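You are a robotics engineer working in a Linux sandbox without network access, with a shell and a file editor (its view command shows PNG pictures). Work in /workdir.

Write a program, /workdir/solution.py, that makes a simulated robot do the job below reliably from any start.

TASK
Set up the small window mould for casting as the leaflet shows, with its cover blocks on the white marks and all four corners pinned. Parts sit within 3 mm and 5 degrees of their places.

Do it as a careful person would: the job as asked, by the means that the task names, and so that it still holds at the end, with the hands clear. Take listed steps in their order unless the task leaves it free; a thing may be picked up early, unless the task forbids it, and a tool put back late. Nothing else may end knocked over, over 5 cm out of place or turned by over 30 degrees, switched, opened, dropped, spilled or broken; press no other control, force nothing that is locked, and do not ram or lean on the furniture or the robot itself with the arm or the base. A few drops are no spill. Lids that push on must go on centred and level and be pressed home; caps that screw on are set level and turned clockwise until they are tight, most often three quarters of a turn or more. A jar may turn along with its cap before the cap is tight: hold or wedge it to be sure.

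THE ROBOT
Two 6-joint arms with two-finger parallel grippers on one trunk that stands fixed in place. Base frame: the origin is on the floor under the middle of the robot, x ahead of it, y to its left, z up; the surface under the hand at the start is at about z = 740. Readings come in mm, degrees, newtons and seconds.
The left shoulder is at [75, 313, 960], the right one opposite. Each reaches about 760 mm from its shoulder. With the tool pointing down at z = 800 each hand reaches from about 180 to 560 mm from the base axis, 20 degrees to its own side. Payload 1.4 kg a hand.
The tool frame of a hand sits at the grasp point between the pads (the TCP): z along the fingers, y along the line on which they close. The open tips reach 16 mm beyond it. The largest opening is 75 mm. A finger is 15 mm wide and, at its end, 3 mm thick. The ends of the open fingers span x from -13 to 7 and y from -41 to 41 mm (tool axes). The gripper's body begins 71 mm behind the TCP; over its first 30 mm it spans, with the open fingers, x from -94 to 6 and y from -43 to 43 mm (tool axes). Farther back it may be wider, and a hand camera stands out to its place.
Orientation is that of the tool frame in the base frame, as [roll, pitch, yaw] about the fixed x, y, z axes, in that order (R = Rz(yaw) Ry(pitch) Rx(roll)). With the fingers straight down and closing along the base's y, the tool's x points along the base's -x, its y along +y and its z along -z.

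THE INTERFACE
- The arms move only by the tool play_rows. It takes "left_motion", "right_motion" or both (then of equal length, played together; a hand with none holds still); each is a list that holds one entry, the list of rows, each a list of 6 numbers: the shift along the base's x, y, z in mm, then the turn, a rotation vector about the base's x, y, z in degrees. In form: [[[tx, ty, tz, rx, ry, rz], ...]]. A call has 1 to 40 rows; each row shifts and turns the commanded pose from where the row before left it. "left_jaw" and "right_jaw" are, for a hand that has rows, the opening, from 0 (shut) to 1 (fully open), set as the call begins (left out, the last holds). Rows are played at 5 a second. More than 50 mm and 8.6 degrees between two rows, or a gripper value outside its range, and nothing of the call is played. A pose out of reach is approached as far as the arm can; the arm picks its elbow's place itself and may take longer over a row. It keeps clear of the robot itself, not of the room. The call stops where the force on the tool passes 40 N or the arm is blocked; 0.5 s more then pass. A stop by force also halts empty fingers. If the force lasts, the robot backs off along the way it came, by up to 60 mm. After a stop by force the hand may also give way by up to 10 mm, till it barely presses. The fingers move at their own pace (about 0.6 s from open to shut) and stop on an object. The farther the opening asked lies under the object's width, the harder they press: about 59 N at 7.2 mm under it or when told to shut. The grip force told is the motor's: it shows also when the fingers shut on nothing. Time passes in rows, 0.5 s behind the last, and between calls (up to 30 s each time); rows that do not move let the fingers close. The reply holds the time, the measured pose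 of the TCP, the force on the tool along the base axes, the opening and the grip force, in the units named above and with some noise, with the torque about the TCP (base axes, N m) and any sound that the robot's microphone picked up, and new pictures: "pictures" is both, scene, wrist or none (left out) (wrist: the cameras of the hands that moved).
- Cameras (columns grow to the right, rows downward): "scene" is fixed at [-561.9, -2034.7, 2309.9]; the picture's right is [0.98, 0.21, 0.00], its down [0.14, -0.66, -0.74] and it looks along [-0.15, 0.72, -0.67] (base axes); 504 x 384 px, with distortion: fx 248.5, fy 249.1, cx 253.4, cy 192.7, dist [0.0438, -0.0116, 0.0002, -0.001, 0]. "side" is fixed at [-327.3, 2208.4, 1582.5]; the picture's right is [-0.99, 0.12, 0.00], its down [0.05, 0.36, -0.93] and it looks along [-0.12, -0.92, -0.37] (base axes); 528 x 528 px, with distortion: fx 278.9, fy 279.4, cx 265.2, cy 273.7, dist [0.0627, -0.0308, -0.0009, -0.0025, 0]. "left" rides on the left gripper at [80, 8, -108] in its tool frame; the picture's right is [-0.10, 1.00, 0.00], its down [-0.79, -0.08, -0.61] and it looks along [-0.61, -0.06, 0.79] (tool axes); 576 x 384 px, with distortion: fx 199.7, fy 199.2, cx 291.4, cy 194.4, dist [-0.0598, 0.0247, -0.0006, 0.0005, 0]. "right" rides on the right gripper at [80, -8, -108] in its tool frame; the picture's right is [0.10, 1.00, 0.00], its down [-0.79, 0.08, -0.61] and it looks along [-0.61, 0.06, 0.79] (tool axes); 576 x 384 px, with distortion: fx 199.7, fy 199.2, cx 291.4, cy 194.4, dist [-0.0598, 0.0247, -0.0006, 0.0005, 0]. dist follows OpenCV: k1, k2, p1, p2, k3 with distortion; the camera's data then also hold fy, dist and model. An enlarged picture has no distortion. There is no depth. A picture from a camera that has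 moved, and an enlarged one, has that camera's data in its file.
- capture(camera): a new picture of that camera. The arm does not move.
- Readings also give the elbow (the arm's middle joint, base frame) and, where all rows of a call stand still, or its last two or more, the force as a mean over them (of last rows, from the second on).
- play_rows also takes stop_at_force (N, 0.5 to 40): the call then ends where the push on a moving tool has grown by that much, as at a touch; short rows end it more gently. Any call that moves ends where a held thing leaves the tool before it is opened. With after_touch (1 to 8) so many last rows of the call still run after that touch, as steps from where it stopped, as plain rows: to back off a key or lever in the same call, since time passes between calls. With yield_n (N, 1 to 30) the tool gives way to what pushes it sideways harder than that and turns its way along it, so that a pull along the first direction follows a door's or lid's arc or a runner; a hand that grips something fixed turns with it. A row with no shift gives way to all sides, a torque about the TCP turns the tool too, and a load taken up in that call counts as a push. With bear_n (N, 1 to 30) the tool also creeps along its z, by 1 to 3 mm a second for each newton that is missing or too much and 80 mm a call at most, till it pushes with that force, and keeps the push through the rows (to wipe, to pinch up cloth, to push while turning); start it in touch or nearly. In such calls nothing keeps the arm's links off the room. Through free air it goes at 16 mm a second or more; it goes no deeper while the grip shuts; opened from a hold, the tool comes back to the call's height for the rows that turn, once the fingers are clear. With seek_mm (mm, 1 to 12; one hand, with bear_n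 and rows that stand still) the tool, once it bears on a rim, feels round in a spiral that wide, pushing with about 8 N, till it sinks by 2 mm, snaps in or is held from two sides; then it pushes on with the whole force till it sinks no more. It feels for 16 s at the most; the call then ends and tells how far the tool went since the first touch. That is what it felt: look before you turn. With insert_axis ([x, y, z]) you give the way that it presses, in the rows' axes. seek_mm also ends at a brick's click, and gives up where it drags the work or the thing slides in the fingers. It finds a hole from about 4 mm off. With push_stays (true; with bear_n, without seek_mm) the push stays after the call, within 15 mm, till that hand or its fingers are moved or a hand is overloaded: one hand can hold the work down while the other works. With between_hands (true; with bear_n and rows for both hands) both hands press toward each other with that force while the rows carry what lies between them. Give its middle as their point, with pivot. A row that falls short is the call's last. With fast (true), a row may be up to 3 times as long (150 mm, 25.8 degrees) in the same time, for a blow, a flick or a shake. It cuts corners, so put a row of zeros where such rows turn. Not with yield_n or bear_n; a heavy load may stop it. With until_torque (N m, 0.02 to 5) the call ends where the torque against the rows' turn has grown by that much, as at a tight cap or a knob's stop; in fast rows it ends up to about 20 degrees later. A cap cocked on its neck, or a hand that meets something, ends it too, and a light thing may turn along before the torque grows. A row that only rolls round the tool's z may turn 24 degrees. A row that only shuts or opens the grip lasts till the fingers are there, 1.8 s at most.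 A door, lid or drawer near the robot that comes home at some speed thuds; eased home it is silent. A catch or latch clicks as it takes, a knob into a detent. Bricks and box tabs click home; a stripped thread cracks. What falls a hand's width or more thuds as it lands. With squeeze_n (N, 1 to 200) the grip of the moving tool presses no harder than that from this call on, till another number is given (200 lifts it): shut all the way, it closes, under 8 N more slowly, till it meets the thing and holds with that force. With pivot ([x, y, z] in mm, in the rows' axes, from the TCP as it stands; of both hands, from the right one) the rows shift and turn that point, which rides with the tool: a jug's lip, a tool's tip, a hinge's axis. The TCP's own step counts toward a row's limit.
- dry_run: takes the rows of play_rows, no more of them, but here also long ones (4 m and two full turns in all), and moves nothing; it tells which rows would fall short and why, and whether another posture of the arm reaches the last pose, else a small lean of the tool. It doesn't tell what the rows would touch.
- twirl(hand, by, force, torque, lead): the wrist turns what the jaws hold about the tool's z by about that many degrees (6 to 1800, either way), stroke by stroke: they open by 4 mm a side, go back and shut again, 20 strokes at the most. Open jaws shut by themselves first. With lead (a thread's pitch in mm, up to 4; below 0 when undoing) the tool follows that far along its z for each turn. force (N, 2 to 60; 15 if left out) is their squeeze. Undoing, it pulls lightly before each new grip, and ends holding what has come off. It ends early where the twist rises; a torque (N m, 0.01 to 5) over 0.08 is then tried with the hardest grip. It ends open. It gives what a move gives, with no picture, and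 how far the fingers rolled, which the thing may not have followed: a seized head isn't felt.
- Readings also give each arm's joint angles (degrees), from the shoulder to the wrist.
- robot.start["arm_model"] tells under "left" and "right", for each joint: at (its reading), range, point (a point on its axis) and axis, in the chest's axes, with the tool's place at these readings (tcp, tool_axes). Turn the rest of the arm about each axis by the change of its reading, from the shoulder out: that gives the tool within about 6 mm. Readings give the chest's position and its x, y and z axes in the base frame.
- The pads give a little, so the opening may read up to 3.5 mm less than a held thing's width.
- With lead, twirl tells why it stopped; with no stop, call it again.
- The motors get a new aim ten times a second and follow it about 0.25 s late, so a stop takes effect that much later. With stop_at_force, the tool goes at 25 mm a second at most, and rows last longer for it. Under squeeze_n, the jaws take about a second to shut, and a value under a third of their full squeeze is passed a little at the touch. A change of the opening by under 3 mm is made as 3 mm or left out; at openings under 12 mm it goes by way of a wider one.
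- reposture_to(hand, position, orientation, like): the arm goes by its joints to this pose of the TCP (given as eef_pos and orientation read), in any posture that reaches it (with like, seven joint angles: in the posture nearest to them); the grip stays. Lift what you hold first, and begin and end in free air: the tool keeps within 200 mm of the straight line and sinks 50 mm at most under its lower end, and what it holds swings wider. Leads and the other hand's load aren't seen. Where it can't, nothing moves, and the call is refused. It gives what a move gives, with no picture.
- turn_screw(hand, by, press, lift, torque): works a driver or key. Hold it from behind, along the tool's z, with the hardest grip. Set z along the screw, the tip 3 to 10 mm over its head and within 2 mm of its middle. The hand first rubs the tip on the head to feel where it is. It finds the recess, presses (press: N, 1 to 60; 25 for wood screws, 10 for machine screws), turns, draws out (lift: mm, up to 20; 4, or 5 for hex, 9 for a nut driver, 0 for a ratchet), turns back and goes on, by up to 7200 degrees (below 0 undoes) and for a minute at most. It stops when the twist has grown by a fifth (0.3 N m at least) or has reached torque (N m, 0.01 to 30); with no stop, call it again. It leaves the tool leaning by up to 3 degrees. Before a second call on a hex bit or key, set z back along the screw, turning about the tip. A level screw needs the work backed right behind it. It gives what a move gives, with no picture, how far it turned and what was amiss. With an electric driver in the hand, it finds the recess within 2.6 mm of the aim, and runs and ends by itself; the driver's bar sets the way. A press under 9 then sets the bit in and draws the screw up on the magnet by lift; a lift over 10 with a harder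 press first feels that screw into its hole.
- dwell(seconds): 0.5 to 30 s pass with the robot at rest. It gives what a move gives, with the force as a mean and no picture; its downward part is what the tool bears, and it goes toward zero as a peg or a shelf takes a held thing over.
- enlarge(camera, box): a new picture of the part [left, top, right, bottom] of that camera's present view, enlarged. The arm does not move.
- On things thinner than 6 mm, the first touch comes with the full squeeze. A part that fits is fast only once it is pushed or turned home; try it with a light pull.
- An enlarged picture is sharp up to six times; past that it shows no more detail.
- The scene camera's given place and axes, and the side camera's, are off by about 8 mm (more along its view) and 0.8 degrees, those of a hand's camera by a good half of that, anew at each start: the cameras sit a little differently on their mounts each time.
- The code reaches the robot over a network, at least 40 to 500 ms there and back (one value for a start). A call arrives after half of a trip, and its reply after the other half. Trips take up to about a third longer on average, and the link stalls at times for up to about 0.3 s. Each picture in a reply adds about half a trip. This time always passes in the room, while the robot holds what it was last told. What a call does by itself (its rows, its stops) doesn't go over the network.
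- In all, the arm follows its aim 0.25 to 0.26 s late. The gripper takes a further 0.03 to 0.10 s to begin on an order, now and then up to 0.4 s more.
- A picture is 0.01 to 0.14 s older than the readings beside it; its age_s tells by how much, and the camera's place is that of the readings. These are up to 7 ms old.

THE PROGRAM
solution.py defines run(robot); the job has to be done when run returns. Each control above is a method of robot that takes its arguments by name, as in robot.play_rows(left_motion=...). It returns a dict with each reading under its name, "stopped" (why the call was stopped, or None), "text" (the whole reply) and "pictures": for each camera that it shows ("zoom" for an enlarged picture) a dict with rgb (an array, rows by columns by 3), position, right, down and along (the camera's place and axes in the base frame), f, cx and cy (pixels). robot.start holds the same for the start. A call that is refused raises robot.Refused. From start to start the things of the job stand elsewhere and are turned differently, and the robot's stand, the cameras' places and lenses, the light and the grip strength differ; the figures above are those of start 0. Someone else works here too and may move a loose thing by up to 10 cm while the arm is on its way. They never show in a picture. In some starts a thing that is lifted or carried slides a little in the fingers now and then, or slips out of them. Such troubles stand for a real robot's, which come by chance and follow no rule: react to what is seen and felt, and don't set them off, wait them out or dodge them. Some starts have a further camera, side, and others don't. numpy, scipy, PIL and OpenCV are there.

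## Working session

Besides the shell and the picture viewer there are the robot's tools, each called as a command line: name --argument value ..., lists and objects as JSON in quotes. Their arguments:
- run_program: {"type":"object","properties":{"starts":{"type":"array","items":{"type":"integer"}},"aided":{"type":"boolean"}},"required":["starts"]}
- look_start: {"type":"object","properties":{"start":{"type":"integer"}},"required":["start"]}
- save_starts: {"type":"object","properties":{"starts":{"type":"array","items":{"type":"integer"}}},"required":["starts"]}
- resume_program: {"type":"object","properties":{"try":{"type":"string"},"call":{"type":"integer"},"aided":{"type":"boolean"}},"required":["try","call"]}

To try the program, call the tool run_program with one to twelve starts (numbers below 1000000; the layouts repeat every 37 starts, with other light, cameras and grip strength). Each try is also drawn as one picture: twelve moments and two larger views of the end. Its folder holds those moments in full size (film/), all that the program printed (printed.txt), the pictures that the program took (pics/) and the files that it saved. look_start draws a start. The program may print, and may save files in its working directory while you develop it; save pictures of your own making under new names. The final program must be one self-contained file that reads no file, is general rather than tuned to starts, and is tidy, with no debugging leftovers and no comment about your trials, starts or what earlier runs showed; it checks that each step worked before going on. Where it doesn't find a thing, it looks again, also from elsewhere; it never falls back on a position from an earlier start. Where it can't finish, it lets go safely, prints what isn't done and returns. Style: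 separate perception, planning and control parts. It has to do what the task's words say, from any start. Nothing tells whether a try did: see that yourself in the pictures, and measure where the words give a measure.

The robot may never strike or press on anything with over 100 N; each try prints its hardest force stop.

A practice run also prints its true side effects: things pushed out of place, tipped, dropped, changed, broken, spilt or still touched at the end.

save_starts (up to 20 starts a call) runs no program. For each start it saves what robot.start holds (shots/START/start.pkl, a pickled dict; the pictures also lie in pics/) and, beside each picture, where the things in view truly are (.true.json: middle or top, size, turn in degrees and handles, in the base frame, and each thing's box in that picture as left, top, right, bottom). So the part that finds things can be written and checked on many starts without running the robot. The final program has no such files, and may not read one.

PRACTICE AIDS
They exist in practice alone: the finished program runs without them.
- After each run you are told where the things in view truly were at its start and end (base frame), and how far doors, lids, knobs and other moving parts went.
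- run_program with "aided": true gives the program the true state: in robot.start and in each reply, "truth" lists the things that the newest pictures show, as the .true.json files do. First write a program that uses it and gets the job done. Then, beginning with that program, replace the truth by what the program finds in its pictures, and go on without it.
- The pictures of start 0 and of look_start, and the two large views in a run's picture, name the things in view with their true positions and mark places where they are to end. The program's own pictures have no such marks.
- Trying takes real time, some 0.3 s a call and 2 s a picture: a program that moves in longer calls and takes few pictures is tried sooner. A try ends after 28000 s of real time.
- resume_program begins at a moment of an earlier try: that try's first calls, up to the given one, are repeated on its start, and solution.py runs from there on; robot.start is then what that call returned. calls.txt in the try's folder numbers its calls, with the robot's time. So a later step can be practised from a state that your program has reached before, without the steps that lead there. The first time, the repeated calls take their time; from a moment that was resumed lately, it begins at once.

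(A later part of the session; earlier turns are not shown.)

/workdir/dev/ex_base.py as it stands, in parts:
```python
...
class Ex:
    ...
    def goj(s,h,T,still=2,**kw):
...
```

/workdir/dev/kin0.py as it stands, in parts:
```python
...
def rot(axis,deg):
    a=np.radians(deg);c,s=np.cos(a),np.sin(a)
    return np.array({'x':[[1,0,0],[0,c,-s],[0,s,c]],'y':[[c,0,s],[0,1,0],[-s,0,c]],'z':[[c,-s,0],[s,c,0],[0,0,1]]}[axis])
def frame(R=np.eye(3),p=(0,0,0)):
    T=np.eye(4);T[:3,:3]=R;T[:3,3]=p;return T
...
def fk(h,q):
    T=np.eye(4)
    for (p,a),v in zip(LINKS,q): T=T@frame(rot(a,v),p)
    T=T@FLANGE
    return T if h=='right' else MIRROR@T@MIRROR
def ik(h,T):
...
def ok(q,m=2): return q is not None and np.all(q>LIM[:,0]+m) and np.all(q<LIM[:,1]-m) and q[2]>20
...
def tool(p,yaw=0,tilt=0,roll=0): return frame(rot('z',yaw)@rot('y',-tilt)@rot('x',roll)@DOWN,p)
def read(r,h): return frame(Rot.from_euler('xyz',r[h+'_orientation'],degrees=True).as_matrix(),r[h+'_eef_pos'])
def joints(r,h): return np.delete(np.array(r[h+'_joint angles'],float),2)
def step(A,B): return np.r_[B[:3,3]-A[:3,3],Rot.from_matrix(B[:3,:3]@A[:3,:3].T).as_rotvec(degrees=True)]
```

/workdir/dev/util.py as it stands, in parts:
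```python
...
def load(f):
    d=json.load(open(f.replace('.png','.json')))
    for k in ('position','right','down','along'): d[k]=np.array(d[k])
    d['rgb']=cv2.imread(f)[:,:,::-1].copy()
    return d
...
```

View /workdir/pics/leaf.png

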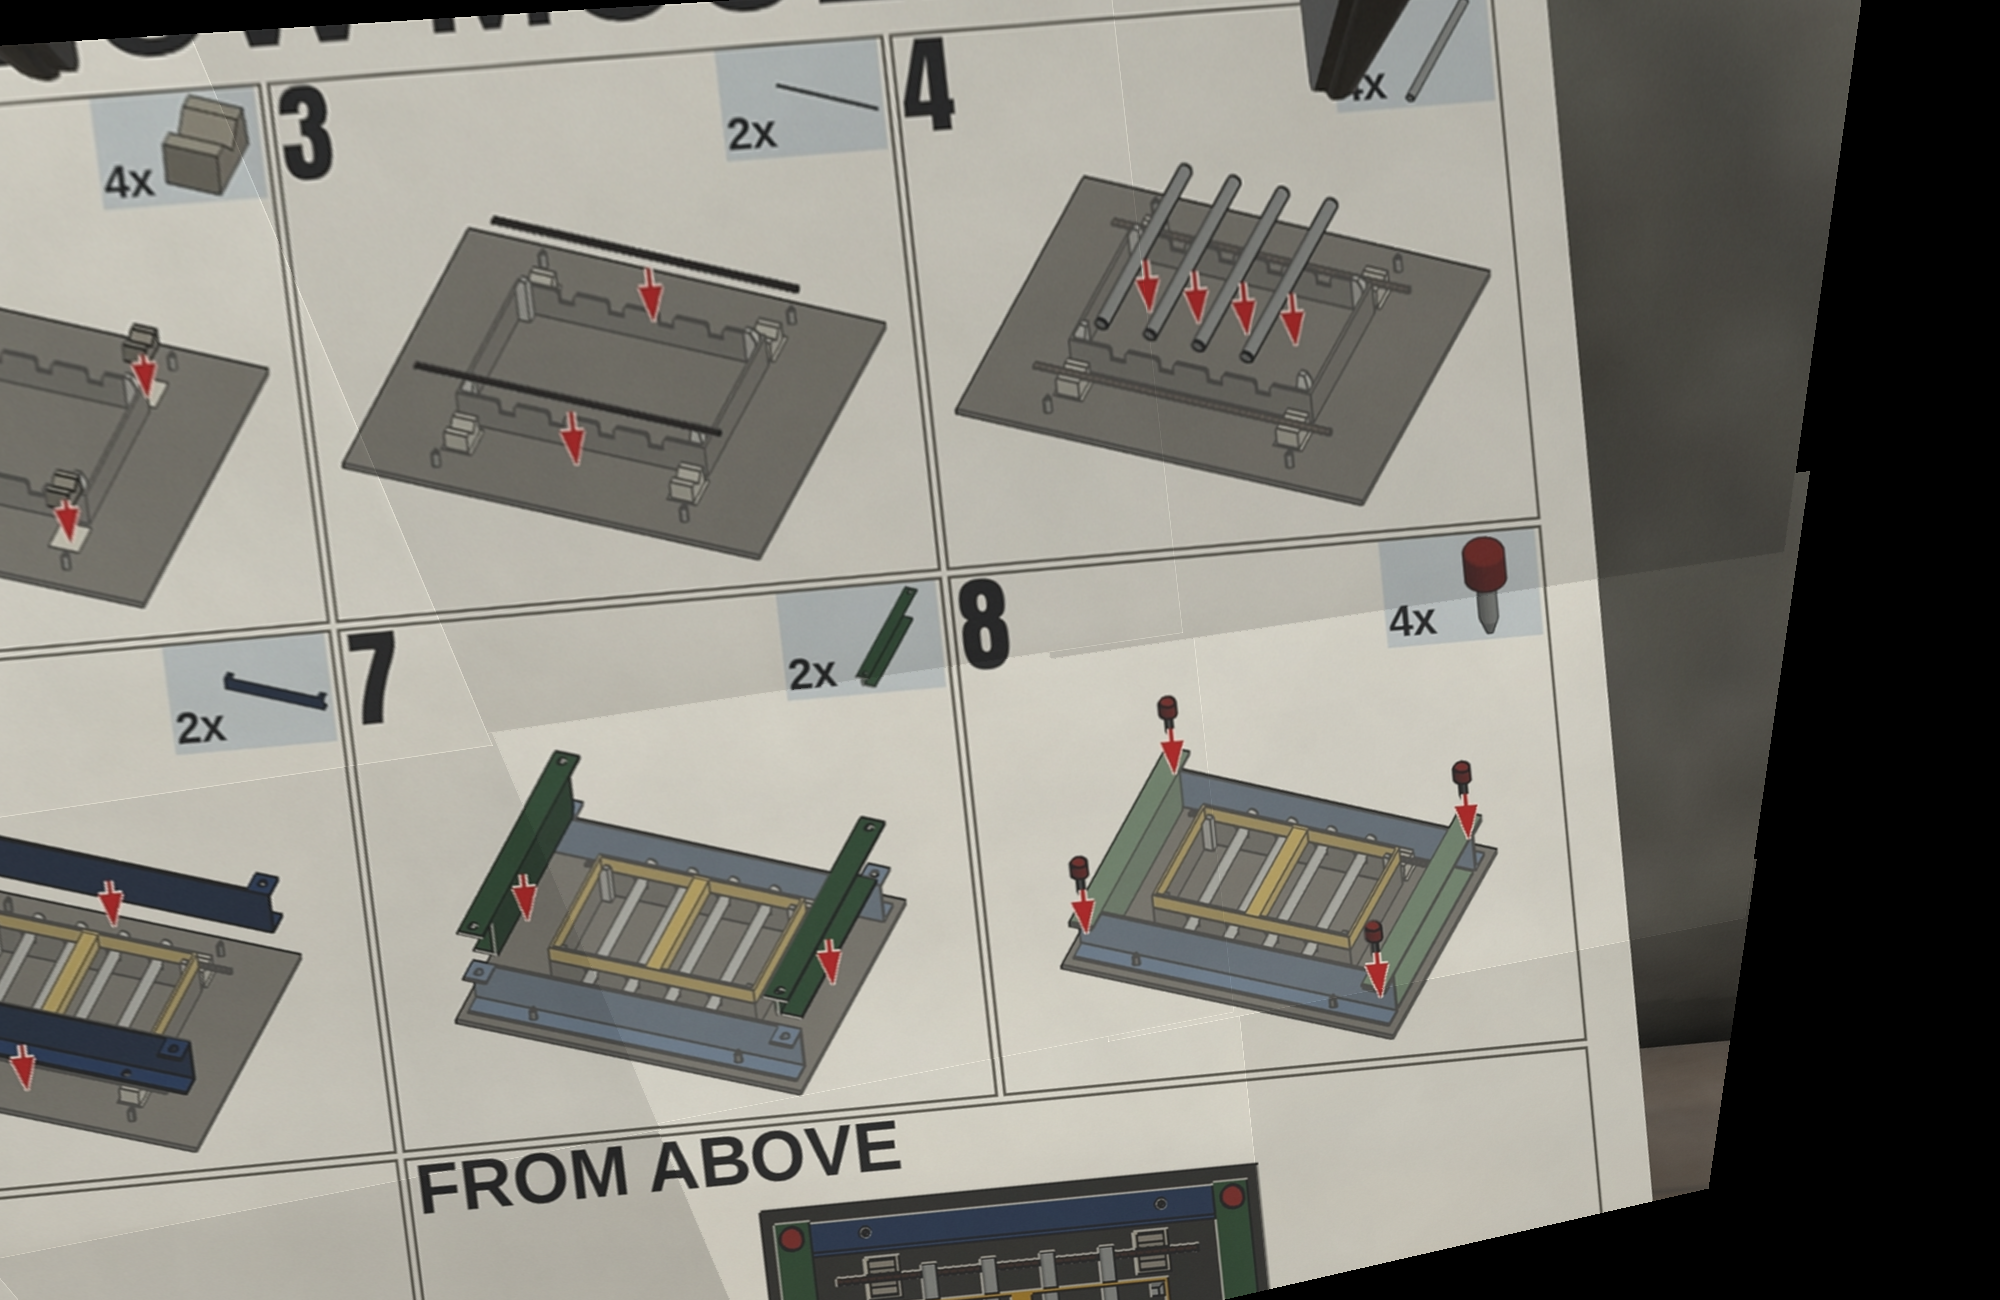

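```bash
cd /workdir; cat dev/mont.py; ls runs/007_start0/pics | grep -v zoom | grep png; python dev/mont.py runs/007_start0 3 $(ls runs/007_start0/pics | grep -E 'left|right' | grep png | cut -c1-3 | sed 's/^0*//' | tail -9)
```

```text
import sys,cv2,numpy as np,glob
# usage: mont.py rundir cols n1 n2 ...
d=sys.argv[1]; cols=int(sys.argv[2]); ims=[]
for n in sys.argv[3:]:
    f=[x for x in glob.glob(f'{d}/pics/{int(n):03d}_*.png')]
    if not f: continue
    im=cv2.imread(f[0]); im=cv2.resize(im,(576,384)) if im.shape[:2]!=(384,576) else im
    cv2.putText(im,n,(3,15),0,.5,(0,255,255),1); ims.append(im)
while len(ims)%cols: ims.append(ims[0]*0)
cv2.imwrite('pics/mont.png',np.vstack([np.hstack(ims[i:i+cols]) for i in range(0,len(ims),cols)]))
000_left.png
000_right.png
000_scene.png
000_side.png
001_right.png
011_right.png
019_right.png
027_right.png
030_right.png
032_left.png
039_left.png
047_left.png
```

View /workdir/pics/mont.png

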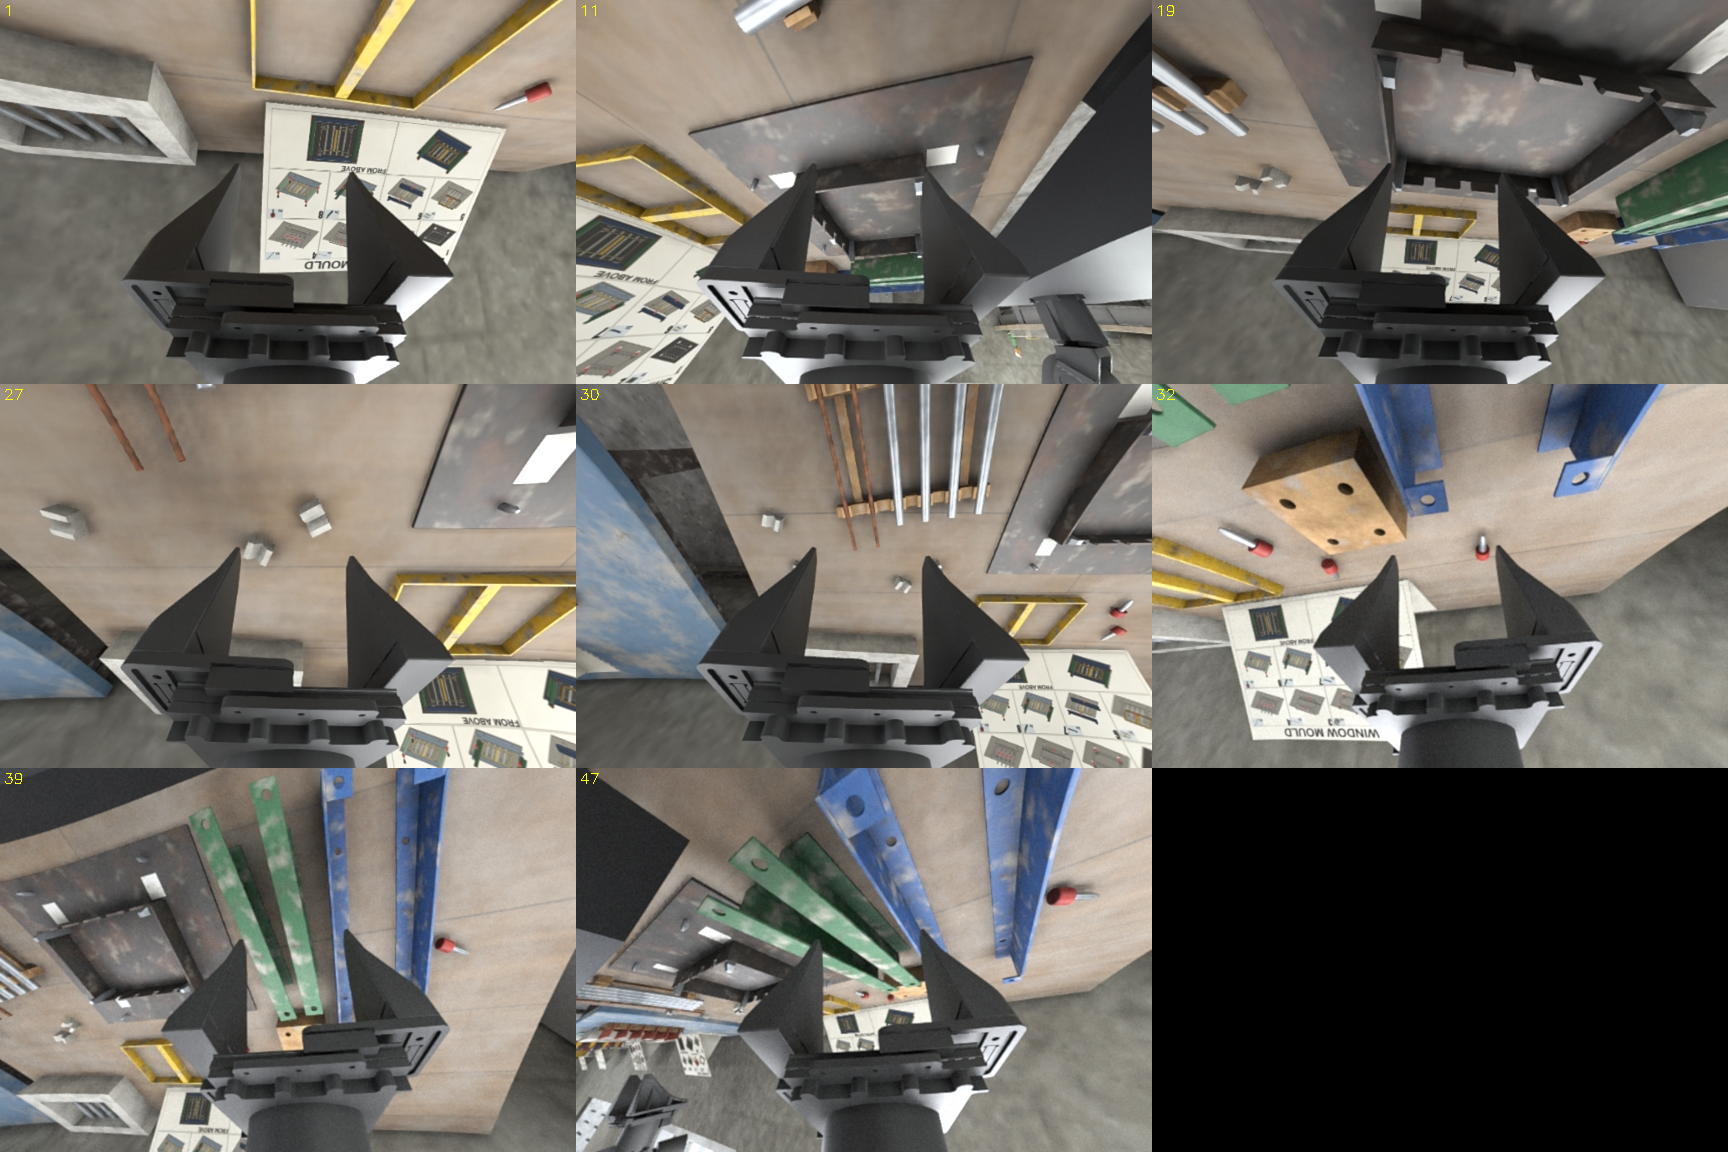

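```bash
cd /workdir; export OMP_NUM_THREADS=1; cat > dev/a9.py <<'EOF'
import sys; sys.path.insert(0,'dev')
from kin0 import *
D=pickle.load(open('runs/008_start0/data.pkl','rb'))
S=[d for d in D if 'j' in d]
for d in S:
    q=ik('left',d['cmd']); qq=ik('left',read(d['r'],'left'))
    if d['j'] in (0,1,3,5): print(d['j'],round(d['r']['t'],1),round(q[d['j']],2),round(qq[d['j']],2),'err',qq-q, joints(d['r'],'left')[d['j']],np.array(d['r']['left_wrist_force']))
print(S[0]['r']['text'])
EOF
python dev/a9.py
```

```text
0 85.5 25.61 25.15 err [-0.46 -0.86  0.8  -0.39  0.49  0.48] 25.2 [-3.1  1.4 -0.2]
0 86.3 25.86 25.59 err [-0.27 -0.45  0.31 -0.03  0.35  0.32] 25.6 [-1.4  1.3 -0.2]
0 87.2 26.11 25.84 err [-0.27 -0.44  0.27 -0.    0.35  0.37] 25.8 [ 0.2  0.1 -0.2]
0 88.1 26.36 26.05 err [-0.32 -0.38  0.27  0.04  0.32  0.08] 26.0 [-1.5  0.3 -1. ]
0 88.9 26.61 26.2 err [-0.42 -0.47  0.39 -0.09  0.33  0.13] 26.2 [-1.8  1.9 -0.5]
0 89.8 26.86 26.55 err [-0.31 -0.32  0.14  0.11  0.32  0.19] 26.5 [-2.2  1.8 -1.2]
0 90.6 27.11 26.76 err [-0.36 -0.25  0.09  0.09  0.32  0.19] 26.7 [-3.3  2.  -0.6]
0 91.5 27.36 26.88 err [-0.49 -0.09 -0.18  0.3   0.31  0.11] 26.9 [-3.3  2.4 -1.2]
0 92.4 27.11 26.9 err [-0.22 -0.06 -0.25  0.33  0.31  0.13] 26.9 [-2.7  2.1 -0.6]
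0 93.2 26.86 26.81 err [-0.06 -0.05 -0.26  0.34  0.3   0.04] 26.8 [-2.4  1.7 -0.6]
0 94.1 26.61 26.69 err [ 0.07 -0.09 -0.14  0.16  0.31  0.02] 26.7 [-1.   0.6  0.1]
0 94.9 26.36 26.57 err [ 0.21 -0.14 -0.13  0.21  0.33  0.21] 26.5 [-2.1  0.8 -0.6]
0 95.8 26.11 26.46 err [ 0.35 -0.16 -0.04  0.13  0.32  0.1 ] 26.4 [-2.1  1.   0.1]
0 96.6 25.86 26.28 err [ 0.42 -0.1  -0.18  0.32  0.31  0.12] 26.3 [-1.9  0.2  0. ]
0 97.5 25.61 25.92 err [ 0.31 -0.12 -0.16  0.31  0.3   0.06] 25.9 [-2.1  1.6  0.1]
0 98.4 25.36 25.67 err [ 0.31 -0.08 -0.23 -0.06  0.35  0.1 ] 25.6 [ 3.8 -0.2  1.1]
0 99.2 25.11 25.39 err [ 0.28 -0.06 -0.2  -0.01  0.33  0.02] 25.4 [ 0.3 -0.3 -0.1]
0 100.1 24.86 25.2 err [ 0.33 -0.12 -0.09 -0.06  0.33  0.03] 25.2 [-0.6 -0.3  1. ]
0 100.9 24.61 25.0 err [ 0.38 -0.09 -0.16 -0.02  0.33  0.03] 25.0 [-1.4 -0.1 -0.3]
0 101.8 24.36 24.65 err [ 0.29 -0.06 -0.19  0.08  0.32 -0.01] 24.6 [-0.9 -1.6 -0.1]
0 102.6 24.11 24.32 err [ 0.21 -0.03 -0.18  0.04  0.31 -0.04] 24.3 [-0.6 -0.6 -0.7]
0 103.5 23.86 24.02 err [ 0.16 -0.06 -0.1   0.19  0.3  -0.04] 24.0 [-1.9  0.2 -0.8]
0 104.4 23.61 23.86 err [ 0.24 -0.05 -0.16  0.24  0.29 -0.11] 23.9 [-2.3  0.4 -0.1]
0 105.2 23.36 23.41 err [ 0.04 -0.13 -0.06  0.1   0.1  -0.06] 23.4 [0.4 0.4 0.6]
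0 106.1 23.61 23.59 err [-0.02 -0.08 -0.18  0.18  0.21  0.02] 23.6 [ 0.6 -0.7 -0.4]
0 106.9 23.86 23.66 err [-0.21 -0.09 -0.16  0.16  0.11 -0.01] 23.7 [ 1.6 -0.6  0.7]
0 107.8 24.11 23.86 err [-0.25 -0.08 -0.16  0.05  0.12 -0.  ] 23.9 [ 0.9 -0.2 -0.2]
0 108.7 24.36 24.14 err [-0.22 -0.06 -0.17  0.04  0.13  0.07] 24.2 [1.  0.5 0.8]
0 109.5 24.61 24.22 err [-0.39 -0.07 -0.11  0.19  0.1   0.06] 24.2 [-0.9  0.9  0.4]
0 110.5 24.86 24.47 err [-0.4  -0.07 -0.12  0.1   0.12  0.1 ] 24.5 [-0.7  0.6 -0.3]
0 111.3 25.11 24.76 err [-0.35 -0.03 -0.19  0.14  0.12  0.1 ] 24.8 [-1.4  1.  -0.9]
0 112.2 25.36 25.01 err [-0.36  0.01 -0.19  0.09  0.12  0.14] 25.0 [-0.2  1.1  0.8]
1 113.1 23.03 22.87 err [-0.38 -0.16 -0.18  0.1   0.1   0.02] 22.8 [-4.5  1.8 -0.7]
1 113.9 23.28 22.81 err [-0.32 -0.46 -0.11 -0.02  0.12  0.08] 22.8 [-2.   0.3  0.9]
1 114.8 23.53 23.16 err [-0.15 -0.37 -0.14  0.08  0.18  0.06] 23.2 [-1.6  1.4  0. ]
1 115.7 23.78 23.32 err [-0.16 -0.46 -0.06  0.13  0.15  0.15] 23.4 [-1.9  1.9 -0.7]
1 116.5 24.03 23.4 err [-0.15 -0.63 -0.17  0.16  0.15  0.16] 23.4 [-1.5  1.6 -0.2]
1 117.4 24.28 24.07 err [-0.21 -0.21 -0.2   0.32  0.06 -0.1 ] 24.0 [-1.8  1.4 -0.2]
1 118.2 24.53 24.0 err [-0.14 -0.53 -0.1   0.2   0.07 -0.13] 24.0 [-1.7  2.1 -0.4]
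1 119.1 24.78 24.27 err [-0.16 -0.51 -0.09  0.21  0.15 -0.05] 24.3 [-1.   1.4 -0.1]
1 119.9 24.53 24.28 err [-0.15 -0.25 -0.1   0.22  0.15 -0.04] 24.3 [-1.5  0.7  0.1]
1 120.8 24.28 24.24 err [-0.15 -0.04 -0.1   0.16  0.16 -0.04] 24.3 [-0.4  0.2 -0.1]
1 121.7 24.03 24.25 err [-0.2   0.23 -0.19  0.22 -0.05 -0.09] 24.2 [1.2 0.3 0.3]
1 122.5 23.78 24.16 err [-0.15  0.38 -0.11  0.15  0.07 -0.04] 24.2 [ 2.4  0.1 -0.4]
1 123.4 23.53 24.18 err [-0.15  0.66 -0.14  0.24  0.06 -0.04] 24.2 [-1.7  1.  -0.7]
1 124.2 23.28 24.19 err [-0.15  0.91 -0.33  0.43  0.06 -0.04] 24.2 [-1.3  0.9 -0.8]
1 125.1 23.03 23.95 err [-0.1   0.92 -0.48  0.22  0.12  0.01] 24.0 [ 0.7 -0.2 -0.3]
1 125.9 22.78 23.97 err [-0.1   1.19 -0.52  0.34  0.11  0.01] 23.9 [ 0.9 -0.4  0. ]
1 126.8 22.53 23.29 err [-0.13  0.76 -0.39 -0.01  0.09 -0.03] 23.3 [ 3.4 -1.3  0.9]
1 127.7 22.28 23.33 err [-0.21  1.05 -0.46  0.12  0.07 -0.1 ] 23.3 [ 2.   0.3 -1.3]
1 128.5 22.03 23.11 err [-0.1   1.09 -0.39  0.26  0.08  0.  ] 23.2 [ 1.1  0.1 -0.5]
1 129.4 21.78 22.38 err [-0.19  0.6  -0.31  0.02  0.06 -0.1 ] 22.4 [ 1.9 -0.8  0.5]
1 130.2 21.53 22.35 err [-0.16  0.83 -0.26 -0.02  0.06 -0.07] 22.4 [2.1 0.1 0.6]
1 131.1 21.28 22.2 err [-0.12  0.92 -0.25  0.04  0.07 -0.03] 22.2 [ 2.1  0.3 -0.6]
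1 132.0 21.03 21.84 err [-0.07  0.82 -0.26 -0.01  0.11  0.02] 21.9 [ 4.9 -2.  -0.4]
1 132.9 20.78 21.56 err [-0.12  0.78 -0.32  0.04  0.14 -0.03] 21.5 [ 2.8 -0.9 -0.1]
1 133.7 21.03 21.55 err [-0.12  0.53  0.04 -0.01  0.11 -0.03] 21.5 [ 3.2 -1.8 -0.2]
1 134.6 21.28 21.52 err [-0.14  0.24  0.11 -0.05  0.01 -0.05] 21.5 [ 2.5 -0.7  0.7]
1 135.5 21.53 21.57 err [-0.09  0.04  0.12 -0.    0.1   0.  ] 21.6 [-0.4  1.7 -0.4]
1 136.3 21.78 21.6 err [-0.13 -0.18  0.12 -0.04  0.1  -0.04] 21.6 [0.4 0.  0.2]
1 137.2 22.03 21.54 err [-0.14 -0.49  0.2  -0.07 -0.   -0.05] 21.6 [-1.7  1.  -0.1]
1 138.1 22.28 21.67 err [-0.05 -0.61  0.15  0.06  0.08 -0.06] 21.7 [-3.9  2.5 -0.7]
1 139.0 22.53 21.82 err [-0.1  -0.71  0.1   0.16  0.07 -0.  ] 21.8 [-2.4  1.7 -0.4]
1 139.8 22.78 22.26 err [-0.05 -0.52  0.11  0.22  0.11 -0.05] 22.2 [-1.4  0.8  0.1]
3 168.4 57.71 57.46 err [-0.04  0.   -0.11 -0.25  0.01 -0.04] 57.5 [2.  0.4 0.7]
3 169.2 57.96 57.87 err [-0.02 -0.03  0.01 -0.08 -0.04 -0.02] 57.8 [ 1.5 -0.8 -0.3]
3 170.1 58.21 57.8 err [-0.01 -0.05  0.01 -0.41 -0.03 -0.01] 57.8 [ 1.2 -1.5  0.5]
3 171.0 58.46 58.1 err [-0.02 -0.09  0.15 -0.35  0.03 -0.02] 58.2 [-1.5 -0.2 -0.4]
3 172.0 58.71 58.62 err [-0.01 -0.02  0.06 -0.09 -0.02 -0.1 ] 58.6 [-2.8  1.3 -0.9]
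3 172.9 58.96 58.77 err [-0.04  0.01 -0.01 -0.19 -0.02 -0.03] 58.7 [ 0.7 -0.5  0.8]
3 173.7 59.21 59.28 err [ 0.   -0.01 -0.01  0.07  0.03 -0.08] 59.2 [-1.2  1.1 -0.5]
3 174.6 59.46 59.18 err [-0.08 -0.06  0.04 -0.28 -0.06 -0.07] 59.2 [ 0.2 -0.4 -0.4]
3 175.4 59.21 59.16 err [-0.1  -0.05  0.04 -0.04 -0.06 -0.09] 59.2 [ 0.5 -0.6  0.9]
3 176.3 58.96 59.17 err [-0.11 -0.03  0.02  0.22 -0.07 -0.09] 59.1 [ 1.2 -0.5  0.7]
3 177.2 58.71 59.12 err [-0.1  -0.04  0.08  0.41 -0.06 -0.09] 59.1 [-2.1 -0.3  0. ]
3 178.0 58.46 58.69 err [-0.06 -0.02  0.09  0.23 -0.03 -0.05] 58.7 [-1.6  0.8  0.1]
3 178.9 58.21 58.77 err [-0.1   0.03  0.05  0.57 -0.04 -0.09] 58.7 [-1.7  0.5 -1.6]
3 179.8 57.96 58.46 err [-0.07 -0.02  0.12  0.51 -0.01 -0.06] 58.5 [-0.8  1.1 -0.5]
3 180.6 57.71 58.16 err [-0.04 -0.06  0.17  0.45  0.02 -0.03] 58.2 [-1.4  1.  -0.9]
3 181.5 57.46 57.88 err [-0.15 -0.05  0.12  0.43 -0.06 -0.15] 57.9 [-2.3  0.8 -0.9]
3 182.4 57.21 57.83 err [-0.14 -0.02  0.05  0.62 -0.05 -0.14] 57.8 [ 1.3 -0.1 -1.2]
3 183.2 56.96 57.74 err [-0.1   0.03 -0.02  0.78 -0.04 -0.1 ] 57.7 [-0.4 -0.8 -0.7]
3 184.1 56.71 57.51 err [-0.05 -0.03  0.07  0.81 -0.01 -0.05] 57.6 [ 1.3 -0.3 -1.4]
3 184.9 56.46 56.83 err [-0.13 -0.05  0.07  0.38 -0.05 -0.03] 56.9 [-0.8  1.4 -0.2]
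3 185.8 56.21 56.42 err [ 0.01 -0.05  0.08  0.22 -0.01  0.  ] 56.5 [ 2.  -0.9  1. ]
3 186.7 55.96 56.4 err [ 0.04 -0.05  0.11  0.44 -0.01 -0.07] 56.5 [ 0.6  0.4 -0.3]
3 187.5 55.71 56.1 err [ 0.   -0.05  0.1   0.39  0.02 -0.01] 56.1 [-1.2  0.1  0. ]
3 188.4 55.46 55.8 err [ 0.02 -0.03  0.08  0.35  0.05  0.  ] 55.9 [-0.6  0.6  0.3]
3 189.4 55.71 55.79 err [-0.02 -0.01  0.07  0.08  0.05 -0.04] 55.8 [-2.   0.6 -0.8]
3 190.3 55.96 55.82 err [ 0.03 -0.    0.04 -0.14  0.04 -0.08] 55.8 [0.8 0.5 0.4]
3 191.2 56.21 55.99 err [-0.12 -0.06  0.11 -0.22 -0.08 -0.13] 56.1 [-0.6  0.1 -0.3]
3 192.0 56.46 56.15 err [-0.14 -0.01 -0.   -0.3  -0.08 -0.05] 56.1 [-0.2  0.1 -0.2]
3 192.9 56.71 56.71 err [-0.11 -0.01 -0.06  0.01 -0.04 -0.12] 56.8 [-1.7  1.9 -1.2]
3 193.7 56.96 56.78 err [-0.04  0.03 -0.15 -0.18 -0.03 -0.05] 56.7 [ 0.3 -0.8  0.3]
3 194.6 57.21 57.22 err [-0.07 -0.04 -0.02  0.01  0.02 -0.07] 57.3 [-2.4  1.1  0. ]
3 195.4 57.46 57.27 err [-0.12 -0.01 -0.11 -0.18  0.02 -0.12] 57.2 [ 0.3  0.4 -0.3]
5 223.8 5.59 5.38 err [-0.07 -0.02  0.02  0.04 -0.7  -0.22] 5.4 [-1.8  0.8 -0.8]
5 224.6 5.84 5.36 err [-0.08  0.02 -0.06  0.07 -0.7  -0.48] 5.4 [-0.9  0.1 -1.3]
5 225.5 6.09 5.63 err [-0.01 -0.02 -0.02  0.   -0.37 -0.46] 5.6 [ 1.1 -0.4  0.2]
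5 226.3 6.34 6.37 err [ 0.03 -0.03  0.04  0.14 -0.43  0.03] 6.4 [-1.2  0.6 -0.4]
5 227.2 6.59 6.42 err [-0.02  0.   -0.03  0.18 -0.43 -0.18] 6.4 [-0.4  0.7  0.5]
5 228.1 6.84 6.49 err [ 0.05  0.06 -0.06  0.15 -0.42 -0.36] 6.5 [-1.7  1.2  0.7]
5 228.9 7.09 6.56 err [-0.08 -0.06 -0.04  0.14 -0.5  -0.54] 6.5 [ 1.4 -0.4  0.6]
5 229.8 7.34 7.25 err [ 0.01 -0.01 -0.06  0.22 -0.36 -0.1 ] 7.3 [-1.   1.1 -0.6]
5 230.6 7.09 7.2 err [-0.03 -0.   -0.1   0.15 -0.45  0.11] 7.2 [0.8 0.3 0.5]
5 231.5 6.84 7.15 err [ 0.01  0.01 -0.09  0.23 -0.36  0.31] 7.1 [-2.8  0.8 -0.6]
5 232.3 6.59 7.1 err [-0.04 -0.   -0.1   0.25 -0.37  0.51] 7.1 [-1.6  0.6 -0.4]
5 233.2 6.34 6.71 err [ 0.07  0.06 -0.18  0.08 -0.28  0.36] 6.7 [-2.8  0.9 -0.7]
5 234.1 6.09 6.62 err [-0.02  0.07 -0.19  0.07 -0.39  0.53] 6.7 [-0.1 -0.7  0.4]
5 234.9 5.84 6.43 err [-0.01  0.08 -0.2   0.09 -0.3   0.59] 6.4 [ 0.6 -0.4 -0.5]
5 235.8 5.59 5.9 err [-0.15  0.07 -0.16  0.15 -0.36  0.3 ] 5.9 [-1.9  0.4 -1.2]
5 236.6 5.34 5.68 err [-0.16  0.03 -0.09  0.02 -0.37  0.34] 5.7 [-2.9  0.8  0. ]
5 237.5 5.09 5.56 err [-0.09  0.04 -0.14  0.16 -0.39  0.46] 5.6 [ 1.2 -0.9 -0.3]
5 238.3 4.84 5.37 err [ 0.02  0.09 -0.16  0.15 -0.31  0.52] 5.4 [-2.6  1.6 -0.3]
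5 239.2 4.59 5.08 err [-0.06  0.06 -0.18  0.29 -0.34  0.49] 5.1 [-2.1  0.2 -1.3]
5 240.1 4.34 4.68 err [ 0.03  0.01 -0.13 -0.   -0.35  0.33] 4.7 [-1.6  1.4  0.4]
5 241.0 4.09 4.71 err [-0.04 -0.01 -0.09 -0.03 -0.35  0.61] 4.7 [ 0.6 -0.7  0.6]
5 241.9 3.84 4.48 err [-0.07 -0.03 -0.05 -0.04 -0.37  0.64] 4.5 [-0.4  0.   1. ]
5 242.7 3.59 4.01 err [-0.04 -0.02 -0.1  -0.   -0.31  0.42] 4.0 [ 0.3  0.4 -0.8]
5 243.6 3.34 3.81 err [-0.04 -0.   -0.12  0.   -0.33  0.46] 3.8 [ 0.5  0.5 -0.4]
5 244.4 3.59 3.81 err [-0.04 -0.   -0.12  0.   -0.33  0.21] 3.8 [0.2 0.4 0.3]
5 245.3 3.84 3.85 err [-0.    0.07 -0.2   0.1  -0.33  0.  ] 3.9 [-1.6  0.4 -0.8]
5 246.2 4.09 3.9 err [-0.05 -0.   -0.12 -0.   -0.32 -0.19] 3.8 [-0.6 -1.  -0.3]
5 247.0 4.34 4.13 err [-0.01  0.08 -0.21  0.1  -0.3  -0.21] 4.1 [-0.8  1.1  0. ]
5 247.9 4.59 4.22 err [-0.13  0.05 -0.22  0.04 -0.39 -0.38] 4.2 [ 1.5 -0.9  0.8]
5 248.7 4.84 4.53 err [-0.02  0.03 -0.1   0.15 -0.28 -0.31] 4.6 [-1.5  0.4 -0.2]
5 249.6 5.09 4.62 err [-0.13 -0.02 -0.08  0.08 -0.36 -0.47] 4.6 [-0.2 -0.8  0.9]
5 250.5 5.34 4.62 err [-0.13 -0.02 -0.08  0.08 -0.36 -0.72] 4.6 [ 0.7  0.4 -0.5]
t: 85.5
left_eef_pos: [369.5, 152.8, 901.6]
left_orientation: [179.6, 5.5, 160.7]
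left_wrist_force: [-3.1, 1.4, -0.2]
left_moment: [-0.01, -0.05, 0.02]
left_opening: 0.0
left_gripper_force: 40.2
left_joint angles: [25.2, 21.9, 0.0, 95.6, 57.0, 91.0, 5.8]
left_elbow: [167.1, 250.0, 1205.0]
right_eef_pos: [300.7, -250.6, 958.0]
right_orientation: [179.9, -0.6, 179.8]
right_wrist_force: [1.1, 0.5, -0.5]
right_moment: [0.0, -0.01, -0.03]
right_opening: 74.9
right_gripper_force: 0.0
right_joint angles: [9.7, 4.4, 0.0, 105.0, 71.1, 89.8, 9.9]
right_elbow: [99.9, -293.0, 1222.9]
left joints allow a turn about the tool's z of: [130.0, -110.0]
chest position: [-0.1, 0.1, 959.9]
chest axes: [[1.0, 0.0, 0.0], [0.0, 1.0, 0.0], [0.0, 0.0, 1.0]]
```

```bash
cd /workdir; cat > dev/e3.py <<'EOF'
def run(robot):
    e=Ex(robot); rng=np.random.default_rng(1); h='left'
    e.goj('right',tool([300,-300,960]))
    def err(r,T): 
        q=ik(h,T); return np.r_[step(T,read(r,h)),ik(h,read(r,h))-q]
    def rows_of(qs):
        Ts=[e.cmd[h]]+[fk(h,q) for q in qs]; e.cmd[h]=Ts[-1]
        return [step(a,b).tolist() for a,b in zip(Ts,Ts[1:])]
    data=[]
    for k in range(5):
        T=tool([rng.uniform(220,460),rng.uniform(30,300),rng.uniform(820,860)],rng.uniform(-90,20),0)
        if not ok(ik(h,T)): continue
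        q=ik(h,T)
        for mode in ('dwell','d1','d2','d3','d4'):
            e.goj(h,T@frame(rot('z',rng.uniform(-10,10)),rng.uniform(-30,30,3)*[1,1,0]-[0,0,40]),still=0)
            r=e.goj(h,T,still=0,pictures='wrist'); print(' ',mode,'first',err(r,T)); data.append((k,mode,0,T,r['pictures'][h]))
            if mode=='dwell':
                for s in (1,2,4,8,15,30):
                    r=robot.dwell(seconds=s); print('   dwell',s,err(r,T))
            else:
                a=np.array([.8,1.5,1.2,1.2,1.2,1.2])
                if mode=='d1': amp=[(-1)**i*(1-i/12) for i in range(13)]
                if mode=='d2': amp=[(-1)**(i//2)*(1-(i//2)/8) for i in range(17)]
                if mode=='d3': amp=[(-1)**i*(1-i/30)*.8 for i in range(31)]
                if mode=='d4': amp=[(-1)**i*(1-i/30)*.4 for i in range(31)]
                r=robot.play_rows(left_motion=[rows_of([q+a*v for v in amp])]); print('   dither',err(r,T),r['t'])
            data.append((k,mode,1,T,robot.capture(camera=h)['pictures'][h]))
    pickle.dump(data,open('data.pkl','wb'))
EOF
cat dev/kin0.py dev/ex_base.py dev/e3.py > solution.py
```

```text
(no output)
```

run_program --starts '[0,1]'

```text
start 0: the program ran to its end; ended at 489 s after 126 calls; force stops 0; side effects: none; picture: runs/009_start0/film.png
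truly, at the start (base frame, mm): cover block middle [469.0, -389.0, 748.0], turned -109.0 degrees; cover block middle [468.0, -134.0, 748.0], turned 119.0 degrees; cover block middle [503.0, -193.0, 748.0], turned 153.0 degrees; cover block middle [374.0, -412.0, 748.0], turned 154.0 degrees; short grille bar middle [259.0, -112.0, 762.0], turned 9.0 degrees; short grille bar middle [265.0, -150.0, 762.0], turned 9.0 degrees; short grille bar middle [271.0, -187.0, 762.0], turned 9.0 degrees; short grille bar middle [277.0, -225.0, 762.0], turned 9.0 degrees; ribbed rod middle [282.0, -262.0, 759.0], turned 9.0 degrees; ribbed rod middle [288.0, -300.0, 759.0], turned 9.0 degrees; core frame middle [613.0, 76.0, 749.0], turned -91.0 degrees; long mould wall middle [363.0, 503.0, 765.0], turned -4.0 degrees; long mould wall middle [369.0, 589.0, 765.0], turned 180.0 degrees; short mould wall middle [326.0, 393.0, 767.0], turned 6.0 degrees; short mould wall middle [320.0, 448.0, 767.0], turned 0.0 degrees; corner pin middle [405.0, 652.0, 749.0], turned -30.0 degrees
truly, at the end (base frame, mm): cover block middle [469.0, -389.0, 748.0], turned -109.0 degrees; cover block middle [468.0, -134.0, 748.0], turned 119.0 degrees; cover block middle [503.0, -193.0, 748.0], turned 153.0 degrees; cover block middle [374.0, -412.0, 748.0], turned 154.0 degrees; short grille bar middle [259.0, -112.0, 762.0], turned 9.0 degrees; short grille bar middle [265.0, -150.0, 762.0], turned 9.0 degrees; short grille bar middle [271.0, -187.0, 762.0], turned 9.0 degrees; short grille bar middle [277.0, -225.0, 762.0], turned 9.0 degrees; ribbed rod middle [282.0, -262.0, 759.0], turned 9.0 degrees; ribbed rod middle [288.0, -300.0, 759.0], turned 9.0 degrees; core frame middle [613.0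, 76.0, 749.0], turned -91.0 degrees; long mould wall middle [363.0, 503.0, 765.0], turned -4.0 degrees; long mould wall middle [369.0, 589.0, 765.0], turned 180.0 degrees; short mould wall middle [326.0, 393.0, 767.0], turned 6.0 degrees; short mould wall middle [320.0, 448.0, 767.0], turned 0.0 degrees; corner pin middle [563.0, 276.0, 749.0], turned 94.0 degrees
67 -3.43  3.52 -0.37 -0.72  0.21  0.23 -0.12 -0.71  0.02  0.02  0.44]
   dither [-1.73 -0.23 -2.38  0.28  0.51 -0.29  0.15  0.38 -0.02  0.22  0.   -0.14] 391.6
left t 394.6 err [-2.29 -1.01  0.88  0.09  0.39 -0.71] dq [ 0.52 -0.06 -0.07  0.52  0.   -0.18] None []
left t 395.6 err [ 2.28 -0.35  5.08 -0.4  -0.54 -0.18] dq [-0.14 -0.88 -0.54  0.72 -0.1  -0.32] None []
  dwell first [ 2.28 -0.35  5.08 -0.4  -0.54 -0.18 -0.21 -0.89 -0.53  0.77 -0.14 -0.39]
   dwell 1 [ 1.38 -0.95  3.68 -0.25 -0.26 -0.18  0.02 -0.51 -0.51  0.68 -0.12 -0.17]
   dwell 2 [ 1.18 -0.95  3.58 -0.25 -0.26 -0.18  0.04 -0.53 -0.46  0.65 -0.12 -0.15]
   dwell 4 [ 0.98 -0.95  3.48 -0.15 -0.28 -0.18  0.12 -0.53 -0.43  0.65 -0.02 -0.06]
   dwell 8 [ 0.68 -0.85  3.28 -0.13 -0.18 -0.28  0.13 -0.47 -0.42  0.68 -0.05 -0.16]
   dwell 15 [ 0.28 -0.75  2.98 -0.12 -0.08 -0.28  0.13 -0.42 -0.38  0.68 -0.07 -0.15]
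   dwell 30 [-0.62 -0.65  2.48 -0.1   0.02 -0.28  0.18 -0.43 -0.21  0.61 -0.1  -0.1 ]
left t 460.4 err [-2.63  1.25 -3.72  0.2   0.67  0.12] dq [-0.18  0.45  0.61 -0.36 -0.1  -0.05] None []
left t 461.5 err [ 2.68 -0.15  5.98 -0.17 -0.38 -0.38] dq [-0.14 -0.78 -0.94  1.22  0.   -0.52] None []
  d1 first [ 2.68 -0.15  5.98 -0.17 -0.38 -0.38 -0.16 -0.72 -0.93  1.24  0.   -0.54]
   dither [-0.22 -0.95  0.18 -0.1   0.02  0.22  0.12 -0.02 -0.03  0.02 -0.1   0.33] 464.7
left t 465.9 err [-3.8   2.44 -3.52  0.24  0.66  0.84] dq [-0.25  0.13  0.92 -0.36 -0.1   0.59] None []
left t 467.0 err [ 1.68 -3.05  3.58 -0.19 -0.47 -0.88] dq [ 0.56 -0.38 -0.64  0.52  0.   -0.22] None []
  d2 first [ 1.68 -3.05  3.58 -0.19 -0.47 -0.88  0.63 -0.39 -0.66  0.54  0.03 -0.26]
   dither [-1.12 -0.45 -0.72  0.13  0.18  0.12  0.21  0.14  0.08 -0.01  0.04  0.33] 471.0
left t 472.2 err [-1.59 -1.84 -4.62  0.4   0.97 -0.63] dq [ 0.66  1.37 -0.   -0.37  0.    0.03] None []
left t 473.2 err [ 1.48 -2.75  3.38 -0.17 -0.38  0.82] dq [ 0.26 -0.38 -0.54  0.52  0.    1.08] None []
  d3 first [ 1.48 -2.75  3.38 -0.17 -0.38  0.82  0.29 -0.4  -0.57  0.56  0.01  1.11]
   dither [-0.82 -0.25  0.28  0.02  0.1  -0.18  0.15 -0.07  0.02  0.14 -0.03 -0.04] 480.0
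left t 481.2 err [-3.25  0.75 -4.12  0.32  0.86 -0.16] dq [ 0.1   0.68  0.51 -0.29  0.   -0.06] None []
left t 482.2 err [ 1.98 -0.75  5.08 -0.27 -0.36  0.22] dq [-0.14 -0.78 -0.64  1.02 -0.1   0.08] None []
  d4 first [ 1.98 -0.75  5.08 -0.27 -0.36  0.22 -0.13 -0.72 -0.68  0.96 -0.09  0.09]
   dither [-0.12 -0.25 -0.02 -0.08  0.12  0.22 -0.05  0.06 -0.05  0.05 -0.12  0.16] 489.0

start 1: the program ran to its end; ended at 502 s after 126 calls; force stops 0; side effects: none; picture: runs/009_start1/film.png
truly, at the start (base frame, mm): cover block middle [678.0, -461.0, 748.0], turned -5.0 degrees; cover block middle [683.0, -297.0, 748.0], turned 129.0 degrees; cover block middle [349.0, -489.0, 748.0], turned 24.0 degrees; cover block middle [539.0, -485.0, 748.0], turned -106.0 degrees; short grille bar middle [458.0, -226.0, 762.0], turned 7.0 degrees; short grille bar middle [462.0, -264.0, 762.0], turned 7.0 degrees; short grille bar middle [467.0, -302.0, 762.0], turned 7.0 degrees; short grille bar middle [471.0, -339.0, 762.0], turned 7.0 degrees; ribbed rod middle [476.0, -377.0, 759.0], turned 7.0 degrees; ribbed rod middle [481.0, -415.0, 759.0], turned 7.0 degrees; core frame middle [695.0, -17.0, 749.0], turned -100.0 degrees; long mould wall middle [486.0, 350.0, 765.0], turned -3.0 degrees; long mould wall middle [494.0, 476.0, 765.0], turned 176.0 degrees; short mould wall middle [417.0, 220.0, 767.0], turned 1.0 degrees; short mould wall middle [434.0, 287.0, 767.0], turned -2.0 degrees; corner pin middle [618.0, 241.0, 767.0], turned -163.0 degrees
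truly, at the end (base frame, mm): cover block middle [678.0, -461.0, 748.0], turned -5.0 degrees; cover block middle [683.0, -297.0, 748.0], turned 129.0 degrees; cover block middle [349.0, -489.0, 748.0], turned 24.0 degrees; cover block middle [539.0, -485.0, 748.0], turned -106.0 degrees; short grille bar middle [458.0, -226.0, 762.0], turned 7.0 degrees; short grille bar middle [462.0, -264.0, 762.0], turned 7.0 degrees; short grille bar middle [467.0, -302.0, 762.0], turned 7.0 degrees; short grille bar middle [471.0, -339.0, 762.0], turned 7.0 degrees; ribbed rod middle [476.0, -377.0, 759.0], turned 7.0 degrees; ribbed rod middle [481.0, -415.0, 759.0], turned 7.0 degrees; core frame middle [695.0, -17.0, 749.0], turned -100.0 degrees; long mould wall middle [486.0, 350.0, 765.0], turned -3.0 degrees; long mould wall middle [494.0, 476.0, 765.0], turned 176.0 degrees; short mould wall middle [417.0, 220.0, 767.0], turned 1.0 degrees; short mould wall middle [434.0, 287.0, 767.0], turned -2.0 degrees; corner pin middle [618.0, 241.0, 767.0], turned -163.0 degrees
37 -4.93  5.72 -0.37 -0.72  0.11  0.43 -0.19 -1.12  0.5   0.02  0.54]
   dither [-0.13  0.17  0.12  0.1   0.1  -0.09  0.01  0.07 -0.12  0.19  0.04 -0.09] 400.9
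left t 404.1 err [-0.19 -4.61  0.38  0.26  0.66 -0.61] dq [ 1.12  0.94 -0.97  0.62  0.1   0.52] None []
left t 405.2 err [ 3.68 -1.95  5.88 -0.29 -0.46 -0.08] dq [ 0.06 -0.58 -1.14  1.12 -0.1  -0.02] None []
  dwell first [ 3.68 -1.95  5.88 -0.29 -0.46 -0.08  0.02 -0.49 -1.18  1.13 -0.07 -0.06]
   dwell 1 [ 3.48 -1.85  5.78 -0.29 -0.46 -0.08  0.02 -0.53 -1.11  1.1  -0.07 -0.07]
   dwell 2 [ 3.28 -1.75  5.68 -0.29 -0.46 -0.08  0.02 -0.56 -1.05  1.07 -0.07 -0.07]
   dwell 4 [ 2.98 -2.15  5.68 -0.27 -0.36 -0.08  0.11 -0.48 -1.11  1.16 -0.09  0.03]
   dwell 8 [ 2.48 -2.05  5.38 -0.25 -0.26 -0.18  0.14 -0.45 -1.05  1.16 -0.12 -0.05]
   dwell 15 [ 1.28 -1.95  4.38 -0.12 -0.08 -0.18  0.26 -0.33 -0.87  1.07 -0.07  0.08]
   dwell 30 [ 0.58 -2.05  3.78 -0.1   0.02 -0.18  0.33 -0.27 -0.74  0.99 -0.1   0.15]
left t 470.9 err [-3.23 -1.45 -2.82  0.19  0.67  0.52] dq [ 0.42  0.45  0.41 -0.16 -0.1   0.95] None []
left t 472.0 err [ 0.58 -1.95  5.88 -0.17 -0.38 -0.28] dq [ 0.36 -0.98 -0.64  1.22  0.    0.08] None []
  d1 first [ 0.58 -1.95  5.88 -0.17 -0.38 -0.28  0.4  -0.95 -0.65  1.18  0.01  0.11]
   dither [-0.92 -0.25  1.18  0.23  0.16 -0.18  0.27 -0.08 -0.19  0.52  0.14  0.08] 475.4
left t 476.8 err [-3.9   1.84 -4.02  0.49  0.78  0.74] dq [-0.05  0.43  0.72 -0.26  0.    0.69] None []
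left t 477.9 err [ 0.08 -1.85  3.68  0.1  -0.02 -0.58] dq [ 0.46 -0.38 -0.64  0.92  0.1  -0.12] None []
  d2 first [ 0.08 -1.85  3.68  0.1  -0.02 -0.58  0.53 -0.31 -0.68  1.01  0.1  -0.05]
   dither [ 0.08  0.35 -0.02 -0.06  0.21 -0.18 -0.14  0.16 -0.13  0.14 -0.15 -0.33] 482.1
left t 483.5 err [-1.29  0.26 -4.52  0.15  0.49 -0.53] dq [ 0.16  0.77  0.5  -0.77  0.   -0.37] None []
left t 484.6 err [ 2.68  0.05  3.58 -0.32 -0.66  0.62] dq [-0.44 -0.68 -0.34  0.32 -0.1   0.18] None []
  d3 first [ 2.68  0.05  3.58 -0.32 -0.66  0.62 -0.37 -0.75 -0.3   0.32 -0.01  0.24]
   dither [-0.32 -0.05  0.08  0.02  0.1  -0.08  0.04  0.03 -0.04  0.1  -0.03 -0.04] 491.6
left t 492.9 err [-3.25  0.55 -2.52  0.28  0.57 -0.16] dq [ 0.3   0.18  0.51 -0.09  0.1   0.04] None []
left t 494.1 err [ 2.58 -1.85  6.48 -0.29 -0.46  0.02] dq [ 0.16 -0.88 -0.94  1.22  0.    0.08] None []
  d4 first [ 2.58 -1.85  6.48 -0.29 -0.46  0.02  0.09 -0.79 -1.    1.26 -0.06  0.1 ]
   dither [-0.52 -0.15  0.68  0.1  -0.02 -0.08  0.16 -0.16 -0.01  0.2   0.1   0.08] 501.2
```

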